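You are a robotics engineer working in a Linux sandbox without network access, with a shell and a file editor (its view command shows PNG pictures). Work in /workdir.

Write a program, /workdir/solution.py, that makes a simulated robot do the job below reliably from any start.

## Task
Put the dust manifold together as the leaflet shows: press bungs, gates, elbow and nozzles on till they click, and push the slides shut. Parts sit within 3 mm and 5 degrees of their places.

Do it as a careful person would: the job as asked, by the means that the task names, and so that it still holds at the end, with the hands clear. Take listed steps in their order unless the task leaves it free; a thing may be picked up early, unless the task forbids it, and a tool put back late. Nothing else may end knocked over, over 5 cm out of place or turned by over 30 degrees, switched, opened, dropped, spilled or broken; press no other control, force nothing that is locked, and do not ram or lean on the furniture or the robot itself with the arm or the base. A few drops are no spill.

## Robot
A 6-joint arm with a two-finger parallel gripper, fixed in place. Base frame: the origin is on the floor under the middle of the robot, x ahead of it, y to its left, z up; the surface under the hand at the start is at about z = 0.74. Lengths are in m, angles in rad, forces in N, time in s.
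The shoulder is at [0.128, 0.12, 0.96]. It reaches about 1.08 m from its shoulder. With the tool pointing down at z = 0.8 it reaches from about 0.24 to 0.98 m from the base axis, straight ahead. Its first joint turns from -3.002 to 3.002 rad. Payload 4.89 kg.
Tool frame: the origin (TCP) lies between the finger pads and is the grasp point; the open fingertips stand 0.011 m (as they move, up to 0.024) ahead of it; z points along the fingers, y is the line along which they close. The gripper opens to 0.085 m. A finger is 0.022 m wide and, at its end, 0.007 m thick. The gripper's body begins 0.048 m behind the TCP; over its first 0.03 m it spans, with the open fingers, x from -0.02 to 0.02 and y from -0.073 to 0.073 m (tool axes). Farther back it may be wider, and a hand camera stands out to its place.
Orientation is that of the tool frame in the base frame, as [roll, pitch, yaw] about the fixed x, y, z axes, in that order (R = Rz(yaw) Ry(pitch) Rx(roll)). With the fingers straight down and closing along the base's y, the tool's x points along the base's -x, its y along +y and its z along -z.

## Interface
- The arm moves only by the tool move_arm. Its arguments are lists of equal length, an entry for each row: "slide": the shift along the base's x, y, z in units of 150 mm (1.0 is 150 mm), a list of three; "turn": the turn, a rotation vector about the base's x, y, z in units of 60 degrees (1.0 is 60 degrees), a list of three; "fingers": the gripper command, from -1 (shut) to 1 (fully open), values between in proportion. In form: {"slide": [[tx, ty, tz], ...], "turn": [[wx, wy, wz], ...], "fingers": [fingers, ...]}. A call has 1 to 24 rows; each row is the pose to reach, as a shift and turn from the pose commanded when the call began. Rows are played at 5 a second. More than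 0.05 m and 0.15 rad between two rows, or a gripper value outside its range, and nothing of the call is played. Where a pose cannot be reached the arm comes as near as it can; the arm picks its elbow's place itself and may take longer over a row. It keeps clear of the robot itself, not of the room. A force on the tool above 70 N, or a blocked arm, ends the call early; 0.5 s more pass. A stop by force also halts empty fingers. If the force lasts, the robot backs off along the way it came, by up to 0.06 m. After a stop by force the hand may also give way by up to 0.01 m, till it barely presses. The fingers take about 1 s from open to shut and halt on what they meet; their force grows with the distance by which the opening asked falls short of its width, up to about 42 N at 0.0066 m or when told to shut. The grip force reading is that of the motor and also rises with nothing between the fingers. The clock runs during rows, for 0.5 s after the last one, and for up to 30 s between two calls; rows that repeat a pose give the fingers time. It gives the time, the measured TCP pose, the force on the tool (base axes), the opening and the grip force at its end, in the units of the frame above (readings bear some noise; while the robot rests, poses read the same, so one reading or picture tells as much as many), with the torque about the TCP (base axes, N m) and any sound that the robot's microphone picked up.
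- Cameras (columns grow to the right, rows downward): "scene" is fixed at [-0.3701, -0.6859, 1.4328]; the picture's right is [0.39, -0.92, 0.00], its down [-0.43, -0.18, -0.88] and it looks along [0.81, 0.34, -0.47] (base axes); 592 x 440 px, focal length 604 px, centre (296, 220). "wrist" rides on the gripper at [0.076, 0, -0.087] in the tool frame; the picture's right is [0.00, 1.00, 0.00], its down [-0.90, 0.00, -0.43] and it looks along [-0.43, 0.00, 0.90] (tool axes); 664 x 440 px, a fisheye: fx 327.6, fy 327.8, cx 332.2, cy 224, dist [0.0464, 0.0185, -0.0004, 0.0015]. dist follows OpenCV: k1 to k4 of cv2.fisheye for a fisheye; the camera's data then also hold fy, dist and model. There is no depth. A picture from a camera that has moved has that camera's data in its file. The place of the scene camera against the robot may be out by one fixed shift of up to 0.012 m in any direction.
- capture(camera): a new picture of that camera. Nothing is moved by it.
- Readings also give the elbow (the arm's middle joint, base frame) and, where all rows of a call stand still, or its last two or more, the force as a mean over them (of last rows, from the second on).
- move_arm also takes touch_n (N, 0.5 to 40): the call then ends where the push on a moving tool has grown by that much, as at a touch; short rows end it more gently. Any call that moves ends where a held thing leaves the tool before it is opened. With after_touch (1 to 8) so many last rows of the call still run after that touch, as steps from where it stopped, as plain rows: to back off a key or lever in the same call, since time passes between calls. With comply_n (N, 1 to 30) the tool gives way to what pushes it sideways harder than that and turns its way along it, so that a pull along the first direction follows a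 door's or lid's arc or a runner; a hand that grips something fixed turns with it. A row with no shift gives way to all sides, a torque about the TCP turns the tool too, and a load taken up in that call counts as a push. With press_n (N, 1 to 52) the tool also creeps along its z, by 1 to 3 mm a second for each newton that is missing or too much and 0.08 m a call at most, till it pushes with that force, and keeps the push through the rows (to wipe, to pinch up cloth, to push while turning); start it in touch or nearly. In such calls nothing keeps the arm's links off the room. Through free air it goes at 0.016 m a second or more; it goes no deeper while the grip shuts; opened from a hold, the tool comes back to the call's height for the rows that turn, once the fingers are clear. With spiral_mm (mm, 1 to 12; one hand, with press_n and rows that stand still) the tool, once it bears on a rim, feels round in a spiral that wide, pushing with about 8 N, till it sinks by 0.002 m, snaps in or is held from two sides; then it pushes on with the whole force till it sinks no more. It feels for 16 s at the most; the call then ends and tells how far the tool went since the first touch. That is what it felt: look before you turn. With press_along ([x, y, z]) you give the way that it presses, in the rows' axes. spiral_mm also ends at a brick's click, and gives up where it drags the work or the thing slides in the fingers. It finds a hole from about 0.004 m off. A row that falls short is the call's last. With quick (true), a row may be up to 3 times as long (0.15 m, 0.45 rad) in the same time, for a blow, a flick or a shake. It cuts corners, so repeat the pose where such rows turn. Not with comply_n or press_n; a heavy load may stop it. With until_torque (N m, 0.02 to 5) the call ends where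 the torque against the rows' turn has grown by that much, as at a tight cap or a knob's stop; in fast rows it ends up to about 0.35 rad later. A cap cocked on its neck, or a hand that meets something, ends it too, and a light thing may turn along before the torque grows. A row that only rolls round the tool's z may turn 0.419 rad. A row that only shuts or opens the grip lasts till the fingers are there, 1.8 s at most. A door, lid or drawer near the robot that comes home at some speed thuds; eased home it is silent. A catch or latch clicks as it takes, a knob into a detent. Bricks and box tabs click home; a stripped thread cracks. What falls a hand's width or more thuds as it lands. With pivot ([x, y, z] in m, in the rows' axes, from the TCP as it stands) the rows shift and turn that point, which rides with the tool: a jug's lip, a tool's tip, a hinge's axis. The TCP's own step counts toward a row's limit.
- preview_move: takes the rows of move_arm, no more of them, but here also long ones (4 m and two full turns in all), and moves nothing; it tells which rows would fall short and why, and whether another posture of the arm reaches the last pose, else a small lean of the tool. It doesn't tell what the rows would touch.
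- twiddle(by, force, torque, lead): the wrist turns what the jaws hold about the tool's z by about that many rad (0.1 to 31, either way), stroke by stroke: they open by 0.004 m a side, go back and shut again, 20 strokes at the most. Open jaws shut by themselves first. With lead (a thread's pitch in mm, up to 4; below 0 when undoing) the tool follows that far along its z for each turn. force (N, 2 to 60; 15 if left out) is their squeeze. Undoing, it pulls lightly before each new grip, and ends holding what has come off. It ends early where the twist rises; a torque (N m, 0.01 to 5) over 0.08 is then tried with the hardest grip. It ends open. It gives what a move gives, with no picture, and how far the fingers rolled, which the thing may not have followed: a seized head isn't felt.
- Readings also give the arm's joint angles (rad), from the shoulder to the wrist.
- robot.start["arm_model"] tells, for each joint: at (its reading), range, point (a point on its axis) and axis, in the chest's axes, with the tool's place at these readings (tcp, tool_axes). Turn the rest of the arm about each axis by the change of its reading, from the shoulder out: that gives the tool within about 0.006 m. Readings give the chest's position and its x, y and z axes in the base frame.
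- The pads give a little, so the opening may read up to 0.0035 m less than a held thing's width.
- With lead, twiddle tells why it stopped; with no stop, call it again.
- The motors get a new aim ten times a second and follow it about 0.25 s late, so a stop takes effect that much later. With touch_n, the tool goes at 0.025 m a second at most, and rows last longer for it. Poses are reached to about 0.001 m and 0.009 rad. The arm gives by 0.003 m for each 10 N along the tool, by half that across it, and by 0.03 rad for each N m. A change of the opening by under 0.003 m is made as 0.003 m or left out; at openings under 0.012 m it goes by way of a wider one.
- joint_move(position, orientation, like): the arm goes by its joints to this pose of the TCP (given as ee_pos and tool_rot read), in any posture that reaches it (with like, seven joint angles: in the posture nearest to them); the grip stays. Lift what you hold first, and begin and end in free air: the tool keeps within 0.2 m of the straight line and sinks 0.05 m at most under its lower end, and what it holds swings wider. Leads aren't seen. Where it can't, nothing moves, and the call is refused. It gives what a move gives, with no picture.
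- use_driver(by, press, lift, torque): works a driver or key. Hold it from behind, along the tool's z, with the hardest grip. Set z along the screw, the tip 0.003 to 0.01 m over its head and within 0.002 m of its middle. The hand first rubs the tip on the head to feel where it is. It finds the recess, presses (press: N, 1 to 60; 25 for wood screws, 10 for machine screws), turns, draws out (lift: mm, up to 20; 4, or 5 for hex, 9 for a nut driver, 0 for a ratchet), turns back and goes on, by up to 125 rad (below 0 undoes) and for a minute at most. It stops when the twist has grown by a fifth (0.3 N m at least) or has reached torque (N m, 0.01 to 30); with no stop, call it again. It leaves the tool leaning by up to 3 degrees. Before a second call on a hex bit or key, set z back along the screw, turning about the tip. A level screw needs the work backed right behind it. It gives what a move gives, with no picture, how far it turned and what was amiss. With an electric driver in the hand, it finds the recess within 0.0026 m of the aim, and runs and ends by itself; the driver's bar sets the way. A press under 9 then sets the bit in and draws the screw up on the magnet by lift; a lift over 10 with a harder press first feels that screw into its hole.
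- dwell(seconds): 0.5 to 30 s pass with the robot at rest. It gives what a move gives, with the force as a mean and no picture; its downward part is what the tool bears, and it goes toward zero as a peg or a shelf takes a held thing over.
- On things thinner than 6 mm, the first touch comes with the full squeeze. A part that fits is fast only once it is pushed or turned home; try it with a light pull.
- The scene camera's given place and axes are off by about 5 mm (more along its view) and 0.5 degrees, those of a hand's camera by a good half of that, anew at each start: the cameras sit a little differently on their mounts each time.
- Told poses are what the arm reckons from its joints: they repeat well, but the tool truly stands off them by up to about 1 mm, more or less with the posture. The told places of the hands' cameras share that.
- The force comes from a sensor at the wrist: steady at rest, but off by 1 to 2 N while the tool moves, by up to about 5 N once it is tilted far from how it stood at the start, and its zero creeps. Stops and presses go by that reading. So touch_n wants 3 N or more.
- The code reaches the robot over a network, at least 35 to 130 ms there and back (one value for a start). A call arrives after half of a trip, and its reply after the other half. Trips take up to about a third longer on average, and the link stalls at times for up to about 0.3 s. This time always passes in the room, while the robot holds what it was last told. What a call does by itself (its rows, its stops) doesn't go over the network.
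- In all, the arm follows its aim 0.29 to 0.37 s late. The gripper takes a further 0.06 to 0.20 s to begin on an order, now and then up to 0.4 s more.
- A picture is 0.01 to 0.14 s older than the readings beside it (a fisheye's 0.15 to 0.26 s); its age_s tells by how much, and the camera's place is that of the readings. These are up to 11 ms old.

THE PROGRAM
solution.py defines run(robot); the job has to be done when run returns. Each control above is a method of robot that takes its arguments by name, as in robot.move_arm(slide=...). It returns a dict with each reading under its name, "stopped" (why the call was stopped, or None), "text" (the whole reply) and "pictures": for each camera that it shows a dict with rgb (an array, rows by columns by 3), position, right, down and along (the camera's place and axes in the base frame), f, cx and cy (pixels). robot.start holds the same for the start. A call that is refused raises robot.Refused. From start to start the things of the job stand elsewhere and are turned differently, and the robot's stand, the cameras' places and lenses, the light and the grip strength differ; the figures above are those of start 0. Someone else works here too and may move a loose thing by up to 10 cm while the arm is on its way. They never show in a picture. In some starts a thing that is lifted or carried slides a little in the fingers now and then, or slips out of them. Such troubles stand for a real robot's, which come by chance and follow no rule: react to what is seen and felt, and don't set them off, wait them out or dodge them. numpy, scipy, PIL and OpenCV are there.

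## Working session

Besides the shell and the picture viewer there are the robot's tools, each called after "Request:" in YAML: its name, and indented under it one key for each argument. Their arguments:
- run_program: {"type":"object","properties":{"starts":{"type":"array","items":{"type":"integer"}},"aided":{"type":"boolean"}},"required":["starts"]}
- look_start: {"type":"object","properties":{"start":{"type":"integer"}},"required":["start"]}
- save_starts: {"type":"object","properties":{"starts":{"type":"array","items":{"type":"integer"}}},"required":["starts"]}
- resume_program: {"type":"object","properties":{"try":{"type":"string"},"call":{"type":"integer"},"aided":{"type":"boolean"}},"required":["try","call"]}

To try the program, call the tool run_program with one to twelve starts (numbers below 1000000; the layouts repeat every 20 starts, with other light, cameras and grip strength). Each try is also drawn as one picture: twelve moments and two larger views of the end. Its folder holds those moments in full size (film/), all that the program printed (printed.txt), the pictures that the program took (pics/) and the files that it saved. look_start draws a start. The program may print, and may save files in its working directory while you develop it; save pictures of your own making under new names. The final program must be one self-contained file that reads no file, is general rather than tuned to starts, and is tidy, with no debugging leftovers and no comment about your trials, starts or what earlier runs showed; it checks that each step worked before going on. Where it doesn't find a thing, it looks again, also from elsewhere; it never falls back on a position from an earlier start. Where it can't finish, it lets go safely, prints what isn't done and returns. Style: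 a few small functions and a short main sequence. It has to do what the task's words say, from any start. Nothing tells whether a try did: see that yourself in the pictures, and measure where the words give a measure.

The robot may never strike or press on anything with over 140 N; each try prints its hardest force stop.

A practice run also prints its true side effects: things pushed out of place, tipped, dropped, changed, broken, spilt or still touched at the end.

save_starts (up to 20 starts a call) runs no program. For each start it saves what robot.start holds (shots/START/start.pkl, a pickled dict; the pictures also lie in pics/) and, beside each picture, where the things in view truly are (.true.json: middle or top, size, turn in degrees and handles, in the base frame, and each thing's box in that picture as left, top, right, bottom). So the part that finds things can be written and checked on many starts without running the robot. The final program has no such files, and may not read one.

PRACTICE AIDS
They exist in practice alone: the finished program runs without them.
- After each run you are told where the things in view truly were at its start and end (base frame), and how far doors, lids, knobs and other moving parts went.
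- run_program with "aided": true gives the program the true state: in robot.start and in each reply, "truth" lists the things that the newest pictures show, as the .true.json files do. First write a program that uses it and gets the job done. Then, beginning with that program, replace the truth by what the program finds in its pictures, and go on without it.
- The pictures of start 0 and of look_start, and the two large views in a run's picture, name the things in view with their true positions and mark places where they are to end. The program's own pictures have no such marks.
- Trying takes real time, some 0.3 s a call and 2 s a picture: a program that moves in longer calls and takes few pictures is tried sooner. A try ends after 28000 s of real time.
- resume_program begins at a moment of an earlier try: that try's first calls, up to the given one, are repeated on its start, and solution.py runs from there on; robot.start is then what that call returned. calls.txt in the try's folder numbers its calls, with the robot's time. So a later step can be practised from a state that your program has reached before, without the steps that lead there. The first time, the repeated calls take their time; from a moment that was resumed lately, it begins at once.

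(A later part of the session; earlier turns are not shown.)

```bash
cd /workdir; ls; cat job.py
```

```text
ba.py
ba1.py
ba2.py
ba3.py
base.py
cal0.npy
cam.py
dev.py
devlog.py
fin.sh
final_a.py
findm.py
good_025.py
job.py
lg.sh
mk.sh
mkstate.py
mont.py
motion.py
o0.txt
o1.txt
pics
pk.py
runs
rv.py
shots
sm.sh
solution.py
st1.py
st2.py
start0
t1.py
t10.py
t11.py
t12.py
t13.py
t14.py
t2.py
t3.py
t4.py
t5.py
t6.py
t7.py
t8.py
t9.py
t_survey.py
v
v026.py
vision.py
x1.py
x2.py
x3.py


# ------------------------------------------------------------------ the bench

GOOD = 0.38     # the score from which a part counts as seen


class Bench:
    """What is known of the manifold and of the parts round it."""

    def __init__(self, arm, manifold):
        self.arm, self.manifold = arm, manifold
        self.views, self.taken, self.fitted, self.bare = [], [], [], None
        self.balked = 0     # how often the fingers could not come down round the part now sought
        self.skyline = manifold[2, 3] - MANIFOLD_HEIGHT + ELBOW.height + 10

    def level(self, point):
        """The height of board or table at a point; None on the manifold and off the bench."""
        x, y, _ = apply(inv(self.manifold), point)
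        if abs(x) < 185 and -45 < y < 100 or abs(x) > 480 or not -260 < y < 170:
            return None
        on_board = abs(x) < 390 and -206 < y < 114
        return self.manifold[2, 3] - MANIFOLD_HEIGHT - (0 if on_board else BOARD_HEIGHT)

    def loose(self, shape, view):
        """Scores and poses of the loose parts of a shape in a view."""
        def level(point):
            return self.level(point) if view.scale(point) > 0.7 else None
        yaw = heading(self.manifold @ inv(shape.grip))
        return [entry for entry in detect(shape, view, level, yaw) if entry[0] > GOOD]

    def survey(self, y):
        """Looks along the board, and picks a bare place in front of the manifold."""
        self.views, self.taken = [], []
        for x in (-280, 0, 280):
            self.arm.travel(looking_at(self.manifold @ shift(x, y, -MANIFOLD_HEIGHT), 330),
                            self.skyline + 40, 85)
            self.views.append(self.arm.look())
        places = [self.manifold @ shift(x, -162, -MANIFOLD_HEIGHT) for x in (0, -84, 84, -168)]
        self.bare = min(places, key=lambda place: round(clutter(self.views[1], place), 1))

    def find(self, shape):
        """Where a loose part of a shape stands; looks round again if none is known."""
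        for y in (None, -70, 20, -160):
            if y is not None:
                self.survey(y)
            found = [(score, pose) for view in self.views for score, pose in self.loose(shape, view)
                     if all(gap(pose @ shift(*shape.middle), gone) > 35 for gone in self.taken)]
            log('find', shape.name, [('%.2f' % s, self.local(p)) for s, p in found][:3])  # DEV
            if found:
                best = max(found, key=first)[0]
                poses = sorted((pose for score, pose in found if score > 0.6 * best),
                               key=lambda pose: gap(pose, shift(*SHOULDER)))
                return poses[self.balked % len(poses)]
        raise Trouble("it is nowhere to be seen")

    def obstacles(self, view, spared):
        """Points on the tops of the manifold and of the parts, but for the one at a place."""
        box = np.vstack([block(range(-168, 169, 8), range(-34, 87, 8), [0])]
                        + [circle(21, x, 0, SPIGOT_HEIGHT) for x in SPIGOT_XS])
        parts = self.fitted + [(shape, pose) for shape in PARTS for _, pose in self.loose(shape, view)
                               if gap(pose @ shift(*shape.middle), spared) > 35]
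        return np.vstack([apply(self.manifold, box)]
                         + [apply(pose, top_rims(shape)) for shape, pose in parts])
  # DEV
    def local(self, pose):  # DEV
        return show(inv(self.manifold) @ pose)  # DEV


def clutter(view, place):
    """The share of the board round a place that is covered by some part."""
    pixels = view.project(apply(place, block(range(-55, 56, 5), range(-35, 31, 5), [0])))
    return np.max([sample(view.likeness(colour), pixels) for colour in (*TINTS, "pale")], 0).mean()


# ------------------------------------------------------------------ picking up

@dataclass
class Grasp:
    part: np.ndarray    # the part's pose; a round one counts as turned with the hand
    tool: np.ndarray    # in the part's frame
    opening: float
    ready: bool         # whether the part can be fitted in it


# By a shape's period: the turns of the hand, and its shifts along the part's sides.
HOLDS = {0: [(yaw, 0) for yaw in (0, 30, -30, 60, -60, 90, -90)],
         90: [(yaw, aside) for yaw in (0, 90, -90) for aside in (0, 14, -14)],
         360: [(0, 0)]}


def grasp_at(shape, pose, yaw, aside, tilt):
    part, tips = (pose, spin(yaw) @ shape.grip) if shape.period else (pose @ spin(yaw), shape.grip)
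    if tilt and shape is SLIDE:     # across the handle's diagonal, which gains reach
        tips = shift(0, -7, 3) @ spin(18) @ shift(y=3)
    tips = tips @ shift(0, aside, 11 * np.sin(np.radians(tilt))) @ lean(tilt)
    upright = tilt <= (0 if shape is SLIDE else 10)
    return Grasp(part, hand_at(tips @ shift(z=fingertip(shape.width))),
                 shape.width + (SLACK if upright else 20),
                 upright and not (shape.period and (yaw or aside)))


def grasps(shape, pose, home):
    """Ways to take a part, the plainest first; each leans as little as the arm's reach allows."""
    def reaches(grasp):
        places = [grasp.part] + [shift(z=25) @ home] * grasp.ready
        return all(stretch(place @ grasp.tool) < MOST_STRETCH for place in places)

    ways = []
    for hold in HOLDS[shape.period]:
        leant = [grasp_at(shape, pose, *hold, tilt) for tilt in (0, 5, 10, 20, 25, 30, 35, 40, 45)]
        ways += list(filter(reaches, leant))[:1]
    if not ways:
        raise Trouble("it is out of reach")
    return ways + [replace(way, opening=way.opening - SLACK / 2) for way in ways]


def hover_over(bench, shape, home):
    """Brings the open hand over a loose part; gives its pose and the view from there."""
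    arm, pose = bench.arm, bench.find(shape)
    for _ in range(6):
        grasp = grasps(shape, pose, home)[0]
        arm.travel(grasp.part @ grasp.tool, bench.skyline + 25, 85)
        view = arm.look()
        near = [seen for _, seen in bench.loose(shape, view) if gap(seen, pose) < 70]
        log('hover', shape.name, [bench.local(p) for p in near])  # DEV
        if not near:
            bench.views = []
            pose = bench.find(shape)
            continue
        before, pose = pose, min(near, key=lambda seen: gap(seen, pose))
        if gap(before, pose) < 8:
            return pose, view
    raise Trouble("it is not where it was seen")


def approach(bench, shape, home):
    """Picks a grasp that clears the part's neighbours, and looks at the part from close above."""
    arm, (pose, view) = bench.arm, hover_over(bench, shape, home)
    others = bench.obstacles(view, pose @ shift(*shape.middle))
    ways = sorted(grasps(shape, pose, home),
                  key=lambda way: -min(room(way.part @ way.tool, way.opening, others), 3))
    grasp = ways[bench.balked % len(ways)]
    hand, wide = grasp.part @ grasp.tool, max(grasp.opening, 64)
    over = max(shape.height - shape.grip[2, 3] + 12, 25 if grasp.ready else 35)
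    while room(shift(z=over) @ hand, wide, others) < 4:
        over += 5
    log('grasp', round(heading(inv(pose @ hand_at(shape.grip)) @ hand)), 'room', round(room(hand, grasp.opening, others)), 'over', round(over), '' if grasp.ready else 'FETCH')  # DEV
    arm.travel(hand, bench.skyline + 25)
    arm.go(within_reach(shift(z=over) @ hand), wide, step=20, rest=1)
    grasp.part, share = fit(shape, grasp.part, arm.look(), STANDING)
    log('near', bench.local(grasp.part), round(share, 2))  # DEV
    if share < 0.5:
        raise Trouble("it has moved")
    arm.go(within_reach(shift(z=over) @ grasp.part @ grasp.tool), grasp.opening, rest=3)
    return grasp


def pick_up(bench, shape, home):
    """Grips a loose part; tells whether it can be fitted in that grasp."""
    arm, grasp = bench.arm, approach(bench, shape, home)
    hand = grasp.part @ grasp.tool
    if not arm.move(shift(z=8 * (shape is RING)) @ hand, step=4, touch_n=4):
        bench.balked += 1
        raise Trouble("the fingers met something on the way down")
    if shape is RING:
        pinch_ring(arm, hand[2, 3])
    else:
        arm.fingers(0)
    take_hold(arm, shape, grasp)
    bench.balked = 0
    bench.taken.append(grasp.part @ shift(*shape.middle))
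    return grasp.ready


def take_hold(arm, shape, grasp):
    """Checks that the fingers have closed on a part, and notes how it sits in them."""
    if not -3 < arm.opening - shape.width < 4:
        raise Trouble("the fingers missed it")
    arm.held = inv(arm.pose) @ grasp.part
    arm.held[1, 3] = inv(grasp.tool)[1, 3]      # the fingers centre what they close on


def pinch_ring(arm, height):
    """Takes a ring by the top of its wall, one fingertip resting on the disc inside it."""
    if not arm.feel((0, 0, height - 9 - arm.aim[2, 3]), 4) or arm.pose[2, 3] > height + 2:
        raise Trouble("the fingers did not come down beside its wall")
    on_disc = arm.pose[2, 3] > height - 3
    arm.move(shift(z=-2 if on_disc else 3) @ arm.aim, 13, rest=2)
    arm.fingers(7)


def carry(bench, shape, hand):
    """Takes the held part over everything else, to above a pose of the tool."""
    bench.arm.travel(hand, bench.skyline + shape.grip[2, 3] + fingertip(shape.width))


def see_held(arm, shape, view):
    """Corrects the held part's pose in the fingers from a picture."""
    swing = 0.02 * np.abs(shape.grip[:2, 0]).round()    # about the line between the pads
    spread = (3, 3, 0.6, *swing, 0.015)

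    def fitted(slip):
        return fit(shape, arm.part() @ slip, view, spread, WIDE_SEARCH)[::-1]

    share, pose = fitted(shift())
    if share < 0.7:
        slips = [shift(*apply(spin(heading(shape.grip)), (0, y, z)))
                 for y in (-8, -4, 0, 4, 8) for z in (5, 0, -5, -10)]
        share, pose = max(map(fitted, slips), key=first)
    log('held', show(inv(arm.part()) @ pose), round(share, 2))  # DEV
    if share < 0.45:
        raise Trouble("it is not in the fingers as it should be")
    arm.held = inv(arm.pose) @ pose


def set_down(bench, shape):
    """Stands the held part on a bare place of the board."""
    arm = bench.arm
    hand = arm.hand_for(bench.bare @ spin(-heading(shape.grip)) @ shift(y=-shape.middle[1]))
    carry(bench, shape, hand)
    arm.go(shift(z=45) @ hand, step=20)
    arm.feel((0, 0, -50), 4, step=3)
    arm.release()
    arm.rise(bench.skyline + 25)
    arm.travel(looking_at(bench.bare, 240), bench.skyline + 25, 85)
    bench.views.append(arm.look())
    bench.taken = [gone for gone in bench.taken if gap(gone, bench.bare) > 70]


def fetch(bench, shape, home):
    """Takes a loose part so that it can be fitted, if need be by way of a bare place."""
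    for _ in range(4):
        if pick_up(bench, shape, home):
            return
        set_down(bench, shape)
    raise Trouble("it cannot be gripped for fitting")


def retake(bench, shape, home):
    """Grips a push fit that was left on its seat, straightening it crosswise first."""
    arm = bench.arm
    perched = shift(z=min(12, (shape.height - shape.grip[2, 3]) / 2)) @ home
    for yaw in (0,) if shape is ELBOW else (90, 0):
        grasp = grasp_at(shape, perched, yaw, 0, 0)
        hand = within_reach(grasp.part @ grasp.tool)
        arm.release()
        arm.travel(hand, max(bench.skyline, perched[2, 3] + shape.height + 10) + 25)
        arm.fingers(85 if shape in NOZZLES else shape.width + 14)
        arm.move(hand, step=4, touch_n=4)
        arm.fingers(shape.width + 2 if yaw else 0)
    take_hold(arm, shape, grasp)


# ------------------------------------------------------------------ fitting parts

SLIDE_IN_GATE = shift(0, -30, 18.3)
PROBES = [(0, 0), (0, 1), (0, -1), (1, 0), (-1, 0),     # offsets at which a seat is felt for
          (1, 1), (-1, 1), (1, -1), (-1, -1), (0, 2), (0, -2)]


@dataclass
class Step:
    part: Shape
    seat: Shape             # what it goes on or into
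    seat_at: np.ndarray     # in the manifold's frame
    part_at: np.ndarray     # in the seat's frame
    offer: object           # puts the held part there and lets go
    finish: object          # works it home with the empty hand; tells whether it sits


def sight_seat(bench, step):
    """Looks past the held part at its seat; gives the pose that the part is to have."""
    arm, seat = bench.arm, bench.manifold @ step.seat_at
    carry(bench, step.part, hand_at(seat @ spin(heading(step.part.grip)) @ shift(70, 25)))
    view = arm.look()
    see_held(arm, step.part, view)
    seen, share = fit(step.seat, seat, view, STANDING, WIDE_SEARCH)
    log('seat', show(inv(seat) @ seen), round(share, 2))  # DEV
    if share < 0.5:
        raise Trouble(f"the {step.seat.name} is not where it should be")
    bench.manifold = shift(*(seen - seat)[:3, 3]) @ bench.manifold
    return seen @ step.part_at


def bring(bench, shape, pose):
    """Holds the part at a pose, allowing for how it sits in the fingers."""
    arm = bench.arm
    carry(bench, shape, arm.hand_for(pose))
    arm.go(arm.hand_for(shift(z=8) @ pose), step=15, rest=1)
    see_held(arm, shape, arm.look())
    arm.go(arm.hand_for(pose), step=5, rest=1)


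def offset(arm, home):
    """Where the held part is, in the frame of its place."""
    return (inv(home) @ arm.part())[:3, 3]


def sits(bench, shape, home, least):
    """Lifts the hand off a fitted part and looks whether that sits as it should."""
    arm, face = bench.arm, shape.face or shape
    bench.skyline = max(bench.skyline, home[2, 3] + shape.height + 10)
    for yaw in (0, 30):
        facing = home @ shift(*face.middle[:2], shape.middle[2]) @ spin(heading(shape.grip) - yaw)
        arm.travel(looking_at(facing, 190), bench.skyline + 25, 85)
        seen, share = fit(face, home, arm.look(), STANDING, WIDE_SEARCH)
        log('check', show(inv(home) @ seen), round(share, 2))  # DEV
        if share > least and gap(seen, home) < 3 and abs(heading(inv(home) @ seen)) < 5:
            return True
    return False


def push_down(bench, top, opening, force):
    """Presses the two fingertips down on the top of a part."""
    arm = bench.arm
    hand = within_reach(hand_at(top @ shift(z=fingertip(opening))), top)
    arm.travel(hand, max(bench.skyline, top[2, 3] + 10) + 25)
    arm.fingers(opening)
    arm.go(shift(z=28) @ hand, step=20, rest=1)
    arm.feel((0, 0, -32 - 0.6 * force), force)
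    log('pushed down', show(inv(hand) @ arm.pose), arm.heard)  # DEV


def work_in(arm, home):
    """Lowers the held part onto its seat and wiggles it there; tells whether it goes in."""
    for wiggles_left in (2, 1, 0):
        arm.feel((0, 0, -6 - offset(arm, home)[2]), 5, step=1.5)
        log('bears' if wiggles_left == 2 else 'wiggled', 0, show(inv(home) @ arm.part()), arm.heard)  # DEV
        if offset(arm, home)[2] < 7:
            return True
        if wiggles_left:
            middle = shift(*(arm.pose - arm.aim)[:2, 3], -2) @ arm.aim
            arm.play([middle, *(shift(*point) @ middle for point in circle(1.4)[::4]), middle, middle])
    return False


def press_on(bench, shape, home):
    """Works a push fit into its seat, presses till it clicks, and lets go."""
    arm = bench.arm
    for x, y in PROBES[:5]:
        bring(bench, shape, home @ shift(1.5 * x, 1.5 * y, 18))
        if work_in(arm, home):
            break
    else:
        raise Trouble("it does not enter its seat")
    for force in (16, 22, 30):
        if "snap" not in arm.heard or "pop" in arm.heard:
            arm.feel((0, 0, -4 - 0.6 * force), force)
            log('pressed', force, show(inv(home) @ arm.part()), arm.heard)  # DEV
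    arm.release()


def click_home(bench, shape, home):
    """Presses on the top of a push fit that has not clicked yet."""
    for force in (30, 40):
        if "snap" not in bench.arm.heard:
            top = home @ shift(z=shape.height) @ spin(heading(shape.grip))
            push_down(bench, top, shape.width - 12, force)
    return "snap" in bench.arm.heard and sits(bench, shape, home, 0.6)


def lay_ring(bench, shape, home):
    """Lowers the ring round its spigot till the inner finger rests on that, and lets go."""
    arm = bench.arm
    bring(bench, shape, shift(z=SPIGOT_HEIGHT + 3) @ home)
    for x, y in PROBES[:5] + PROBES[:1]:
        arm.go(arm.hand_for(home @ shift(x, y, SPIGOT_HEIGHT + 3)), step=5, rest=1)
        arm.feel((0, 0, -13), 3, step=1)
        log('bears', x, y, show(inv(home) @ arm.part()))  # DEV
        if arm.pose[2, 3] - fingertip(arm.opening) < home[2, 3] + SPIGOT_HEIGHT + 1.5:
            break
    arm.release()
    arm.fingers(40)     # strips it off, should it cling to the inner finger


def settle_ring(bench, shape, home):
    """Pushes a ring down its spigot for as long as it hangs askew."""
    for yaw in (90, 0, 45, -45, 90, 0):
        if sits(bench, shape, home, 0.8):
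            return True
        push_down(bench, home @ shift(z=shape.height) @ spin(yaw), 44, 10)
    return sits(bench, shape, home, 0.8)


def feed_slide(bench, shape, home):
    """Feels for the slot with the blade's tip, feeds it about half way in, and lets go."""
    arm = bench.arm
    bring(bench, shape, home @ shift(y=-67))
    for x, z in PROBES:
        start = arm.hand_for(home @ shift(x, -63, z))
        arm.go(start, step=5, rest=1)
        arm.feel(12 * home[:3, 1], 4, step=1)
        log('probe', x, z, show(inv(home) @ arm.part()), arm.heard)  # DEV
        if offset(arm, home)[1] > -55:
            arm.feel(22 * home[:3, 1], 5)
            log('fed', show(inv(home) @ arm.part()), arm.heard)  # DEV
            if offset(arm, home)[1] > -42:
                arm.release()
                return
        arm.go(start, step=5)
    raise Trouble("it does not enter its slot")


def shut_slide(bench, shape, home):
    """Pushes a slide shut with the fingertips."""
    arm, pusher = bench.arm, hand_at(home @ shift(0, -25, 4 + fingertip(14)))
    behind = shift(*-68 * home[:3, 1]) @ pusher
    for force in (3, 4, 5):
        arm.travel(behind, bench.skyline + 25)
        arm.go(behind, 14, step=20, rest=2)
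        arm.move(shift(*-4 * home[:3, 1]) @ pusher, step=3, touch_n=5)
        arm.feel(7 * home[:3, 1], force, step=0.8)
        short = (pusher - arm.pose)[:3, 3] @ home[:3, 1]
        log('pushed', round(short, 1), arm.heard)  # DEV
        arm.go(shift(*-6 * home[:3, 1]) @ arm.aim)
        reseat_gate(bench, home)
        if short < 2 and sits(bench, shape, home, 0.35):
            return True
    return False


def reseat_gate(bench, slide_home):
    """Presses a slide's gate on again if it was heard to come off."""
    if "pop" in bench.arm.heard:
        bench.arm.heard = ""
        push_down(bench, slide_home @ inv(SLIDE_IN_GATE) @ shift(z=GATES[0].height), 44, 30)


def free_hand(bench, shape):
    """After trouble: stands what is still held on the board, and takes the open hand up."""
    arm = bench.arm
    try:
        if arm.held is not None and abs(arm.opening - shape.width) < 4:
            set_down(bench, shape)
    except Trouble as trouble:
        print(f"{shape.name}: {trouble}")
    arm.release()
    arm.move(within_reach(at_height(arm.aim, max(arm.aim[2, 3], bench.skyline + 25))), step=20)
    bench.views = []


def fit_part(bench, step):
    """Fits a part and tells whether it sits.  A lost one is sought on its seat and on the board."""
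    arm, shape, offered, on_seat = bench.arm, step.part, False, False
    for _ in range(8):
        home = bench.manifold @ step.seat_at @ step.part_at
        try:
            if shape is SLIDE:
                reseat_gate(bench, home)
            if not on_seat:
                fetch(bench, shape, home)
            elif step.offer is press_on and "snap" not in arm.heard:
                retake(bench, shape, home)
            if arm.held is not None:
                home, offered = sight_seat(bench, step), True
                step.offer(bench, shape, home)
            if not step.finish(bench, shape, home):
                raise Trouble("it does not sit as it should")
            bench.fitted.append((shape, home))
            arm.heard = ""
            return True
        except Trouble as trouble:
            print(f"{shape.name}: {trouble}")
            log("TROUBLE", trouble)  # DEV
            bench.arm.look()  # DEV
            on_seat = offered and not on_seat and arm.held is None
            free_hand(bench, shape)
    return False


def leaflet():
    """The steps, in the leaflet's order."""
    spigots, push_fit = [shift(x) for x in SPIGOT_XS], (press_on, click_home)
    gates = [(gate, spigot @ shift(z=8.3)) for gate, spigot in zip(GATES, spigots)]
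    return ([Step(BUNG, HOLE, shift(*at), shift(z=-12), *push_fit) for at in HOLES]
            + [Step(RING, SPIGOT, at, shift(), lay_ring, settle_ring) for at in spigots]
            + [Step(part, SPIGOT, at, shift(z=8.3), *push_fit)
               for part, at in zip(GATES + [ELBOW], spigots)]
            + [Step(SLIDE, *gate, SLIDE_IN_GATE, feed_slide, shut_slide) for gate in gates]
            + [Step(part, *gate, shift(z=27), *push_fit) for part, gate in zip(NOZZLES, gates)])


def run(robot):
    arm, steps = Arm(robot), leaflet()
    try:
        bench = Bench(arm, measure_manifold(arm, find_manifold(arm)))
    except Trouble as trouble:
        print(f"Nothing is fitted: {trouble}.")
        return
    for done, step in enumerate(steps):
        save_state(bench, step)  # DEV
        if not fit_part(bench, step):
            print("Not fitted:", ", ".join(left.part.name for left in steps[done:]))
            return
    print("The manifold is put together.")
```

```bash
cd /workdir; cat motion.py; cat mk.sh fin.sh sm.sh lg.sh; cat x3.py
```

```text
# ------------------------------------------------------------------ the arm

SHOULDER, MOST_STRETCH = np.array([60, 0, 960]), 804
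SLACK = 12      # by how much the fingers open wider than a part


def hand_at(pose):
    """The tool pointing down at a frame's origin, fingers along its x, camera on its -y side."""
    return pose @ np.array([[0, -1, 0, 0], [-1, 0, 0, 0], [0, 0, -1, 0], [0, 0, 0, 1.0]])


def stretch(tool):
    """The length that upper arm and forearm span for a pose of the tool; 817 when straight."""
    wrist = tool[:3, 3] - 242 * tool[:3, 2] - SHOULDER
    bearing = np.arctan2(wrist[1], wrist[0]) - np.arcsin(134 / np.linalg.norm(wrist[:2]))
    side = np.array([-np.sin(bearing), np.cos(bearing), 0])
    return np.linalg.norm(wrist - 134 * side - 100 * unit(np.cross(tool[:3, 2], side)))


def within_reach(tool, pivot=None):
    """The pose, leant back toward the robot about a pivot as far as the arm's reach asks."""
    pivot = (tool if pivot is None else pivot)[:3, 3]
    axis = unit(np.cross(pivot - SHOULDER, [0, 0, 1]))
    for angle in np.arange(0, 0.8, 0.01):
        pose = shift(*pivot) @ twist(np.r_[0, 0, 0, angle * axis]) @ shift(*-pivot) @ tool
        if stretch(pose) < MOST_STRETCH:
            break
    return pose


def room(tool, opening, points):
    """The least gap between some points and the gripper, come down along its fingers to a pose."""
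    across, along, ahead = apply(inv(tool), points).T
    up = fingertip(opening) - ahead
    linkage = opening / 2 + np.interp(up, (0, 30, 38, 70), (8, 18, 31, 42))
    flank = np.where((up > 85) & (across > 0), 90, np.interp(up, (30, 38), (12, 20)))
    return np.max([np.abs(along) - linkage, np.abs(across) - flank, -up], 0).min()


def looking_at(pose, distance):
    """The tool's pose whose camera sees a frame's origin from so far above, clear of the fingers."""
    return within_reach(hand_at(pose @ shift(0, 76 - 0.17 * distance, distance - 87)), pose)


class Trouble(Exception):
    """A step did not go as it should."""


class Arm:
    """Moves to absolute poses, keeping track of the pose last commanded."""

    def __init__(self, robot):
        self.robot, self.heard = robot, ""
        self.read(robot.start)
        self.aim, self.asked = self.pose, self.opening
        self.mount, self.wood = np.eye(4), None
        self.held = None    # the pose, in the tool's frame, of what the fingers hold

    def read(self, reply):
        self.pose = shift(*np.multiply(reply["ee_pos"], 1000))
        self.pose[:3, :3] = Rotation.from_euler("xyz", reply["tool_rot"]).as_matrix()
        self.opening = reply["grip_width"] * 1000
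        self.force = np.array(reply.get("mean force", reply["force"]))
        self.heard += str(reply.get("heard", ""))
        self.stopped = reply["stopped"]

    def play(self, poses, **options):
        """One call of move_arm; tells whether it ran to its end."""
        start = self.aim
        turns = [Rotation.from_matrix(pose[:3, :3] @ start[:3, :3].T).as_rotvec() for pose in poses]
        try:
            reply = self.robot.move_arm(
                slide=[((pose - start)[:3, 3] / 150).tolist() for pose in poses],
                turn=[(turn / np.radians(60)).tolist() for turn in turns],
                fingers=[float(np.clip(self.asked / 42.5 - 1, -1, 1))] * len(poses), **options)
        except self.robot.Refused as refusal:
            raise Trouble(f"a move was refused: {refusal}") from None
        self.read(reply)
        self.aim = poses[-1]
        free = np.linalg.norm(self.force) < 3
        if "row's line" in reply["text"]:   # after a touch, the aim stays on the line of the move
            way = unit((poses[-1] - start)[:3, 3])
            self.aim = shift(*way * (way @ (self.pose - poses[-1])[:3, 3])) @ poses[-1]
        elif self.stopped or "spiral_mm" in options or free and gap(self.pose, self.aim) > 4:
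            self.aim = self.pose
        elif free and gap(start, self.aim) > 8:     # keeps the reckoned aim from drifting
            self.aim = self.aim @ twist(0.2 * untwist(inv(self.aim) @ self.pose))
        if "left the tool" in str(self.stopped):
            self.held = None
        trace(self, poses, options, reply)  # DEV
        return not self.stopped

    def move(self, goal, opening=None, step=35, rest=0, **options):
        """Goes straight to a pose, by step mm a row; tells whether nothing stopped it."""
        self.asked = self.asked if opening is None else opening
        start = self.aim
        way = (goal - start)[:3, 3]
        turn = Rotation.from_matrix(goal[:3, :3] @ start[:3, :3].T).as_rotvec()
        count = int(max(np.linalg.norm(way) / step, np.linalg.norm(turn) / 0.13)) + 1
        poses = []
        for share in np.arange(1, count + 1) / count:
            pose = twist(np.r_[0, 0, 0, turn * share]) @ start
            pose[:3, 3] = start[:3, 3] + way * share
            poses.append(pose)
        poses += [goal] * rest
        return all(self.play(poses[i:i + 24], **options) for i in range(0, len(poses), 24))

    def go(self, goal, opening=None, **options):
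        """A move through what should be free air."""
        if not self.move(goal, opening, **options):
            raise Trouble(f"the arm {self.stopped}")

    def feel(self, way, force, step=2):
        """Shifts the tool till it pushes with a force; tells whether it met anything."""
        return not self.move(shift(*way) @ self.aim, step=step, touch_n=force)

    def fingers(self, opening):
        self.move(self.aim, opening, rest=2)

    def release(self):
        self.held = None
        self.fingers(self.opening + SLACK)

    def part(self):
        """The pose of what the fingers hold."""
        if self.held is None:
            raise Trouble("it slipped out of the fingers")
        return self.pose @ self.held

    def hand_for(self, pose):
        """The tool's pose that brings what the fingers hold to a pose."""
        return pose @ inv(self.part()) @ self.pose

    def rise(self, height):
        if self.aim[2, 3] < height - 1:
            self.go(within_reach(at_height(self.aim, height)), step=20)

    def travel(self, goal, height, opening=None):
        """Goes up to a height of the TCP and across, to a pose or to above it."""
        self.rise(height)
        self.go(within_reach(at_height(goal, max(height, goal[2, 3]))), opening, rest=1)

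    def look(self):
        picture = self.robot.capture(camera="wrist")["pictures"]["wrist"]
        keep(self, picture)  # DEV
        return View(picture, self.pose, self.opening, self.mount, self.wood)


# ------------------------------------------------------------------ finding the manifold

def scan_poses(hint):
    """High poses, tilted outward, from which to search the table; those facing the hint first."""
    toward = np.degrees(np.arctan2(hint[1, 3], hint[0, 3]))
    bearings = sorted(range(-75, 50, 25), key=lambda bearing: abs(bearing - toward))
    return [hand_at(spin(bearing) @ shift(reach, 0, TABLE + 360) @ spin(-90) @ lean(tilt))
            for reach, tilt in ((560, 20), (450, 0)) for bearing in bearings]


def find_manifold(arm):
    """The manifold's rough pose, confirmed from straight above it."""
    top = TABLE + BOARD_HEIGHT + MANIFOLD_HEIGHT
    pictures = arm.robot.start["pictures"]
    guess = max(guess_manifold(View(pictures["scene"]), top),
                guess_manifold(View(pictures["wrist"], arm.pose, arm.opening), top), key=first)
    for pose in [None] + scan_poses(guess[1]):
        if pose is not None:
            arm.travel(pose, pose[2, 3], 85)
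            guess = guess_manifold(arm.look(), top)
        if guess[0] > (0.8 if pose is None else 0.6):
            arm.travel(looking_at(guess[1], 340), arm.aim[2, 3], 85)
            view = arm.look()
            manifold, share = fit(MANIFOLD, guess_manifold(view, top)[1], view,
                                  (10, 10, 10, 0, 0, 0.1), (9, 6, 4, 3, 2))
            if share > 0.7:
                return manifold
    raise Trouble("the manifold is nowhere to be seen")


def measure_manifold(arm, manifold):
    """Feels the manifold's height, and calibrates the wrist camera on its spigots and holes."""
    views = []
    for yaw in (80, -80, 0):
        arm.go(looking_at(manifold @ shift(0, 20) @ spin(yaw), 230), 85, rest=2)
        views.append(arm.look())
    bare = hand_at(manifold @ shift(84, 55, fingertip(20)))
    arm.go(shift(z=50) @ bare, 20)
    arm.go(shift(z=16) @ bare)
    if arm.feel((0, 0, -30), 4):
        manifold = at_height(manifold, arm.pose[2, 3] - fingertip(arm.opening))
    arm.go(shift(z=50) @ bare)
    arm.mount, manifold, share = calibrate(views, manifold)
    if share < 0.7:
        raise Trouble("the pictures of the manifold do not agree")
    wood = apply(manifold, [(x, y, 0) for x in range(-150, 151, 10) for y in (30, 78)])
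    arm.wood = np.median(sample(views[-1].chroma, views[-1].project(wood)), 0)
    return manifold
cd /workdir; cat vision.py motion.py job.py devlog.py > solution.py; python3 -c "import solution"
cd /workdir; cat vision.py motion.py job.py | grep -v '# DEV' > solution.py
# sm.sh RUNPREFIX : one-line summaries
cd /workdir; for d in runs/$1_*; do printf "%s" "${d#runs/}"; awk '/=====/{printf " %s:", substr($2,1,2) (($3=="call")?"":substr($3,1,1))} /^bears [-0-9]|^probe/{printf "."} /^wiggled/{printf "w"} /FETCH/{printf "F"} /TROUBLE/{printf "T"} /pushed down/{printf "D"} /^pushed [-0-9]/{printf "p%s", $2} /pop/&&!/^   #/{printf "!"} /^check/{if($NF<0.8) printf "(%s)", $NF}' $d/log.txt; echo; done
# lg.sh RUN : compact log
grep -v '^   #' /workdir/runs/$1/log.txt | grep -v '^find' | sed -e 's/ manifold .*//' -e 's/| -\?0.0 -\?0.0 /|/g' -e 's/False//' | tr '\n' ' ' | sed 's/=====/\n/g' | cut -c1-${2:-600}

def run(robot):
    bench = resumed(robot, '/workdir/runs/RUN.pkl'); steps = leaflet(); step = steps[INDEX]
    bench.fitted = [(s.part, bench.manifold @ s.seat_at @ s.part_at) for s in steps[:INDEX]]
    print(fit_part(bench, step))
```

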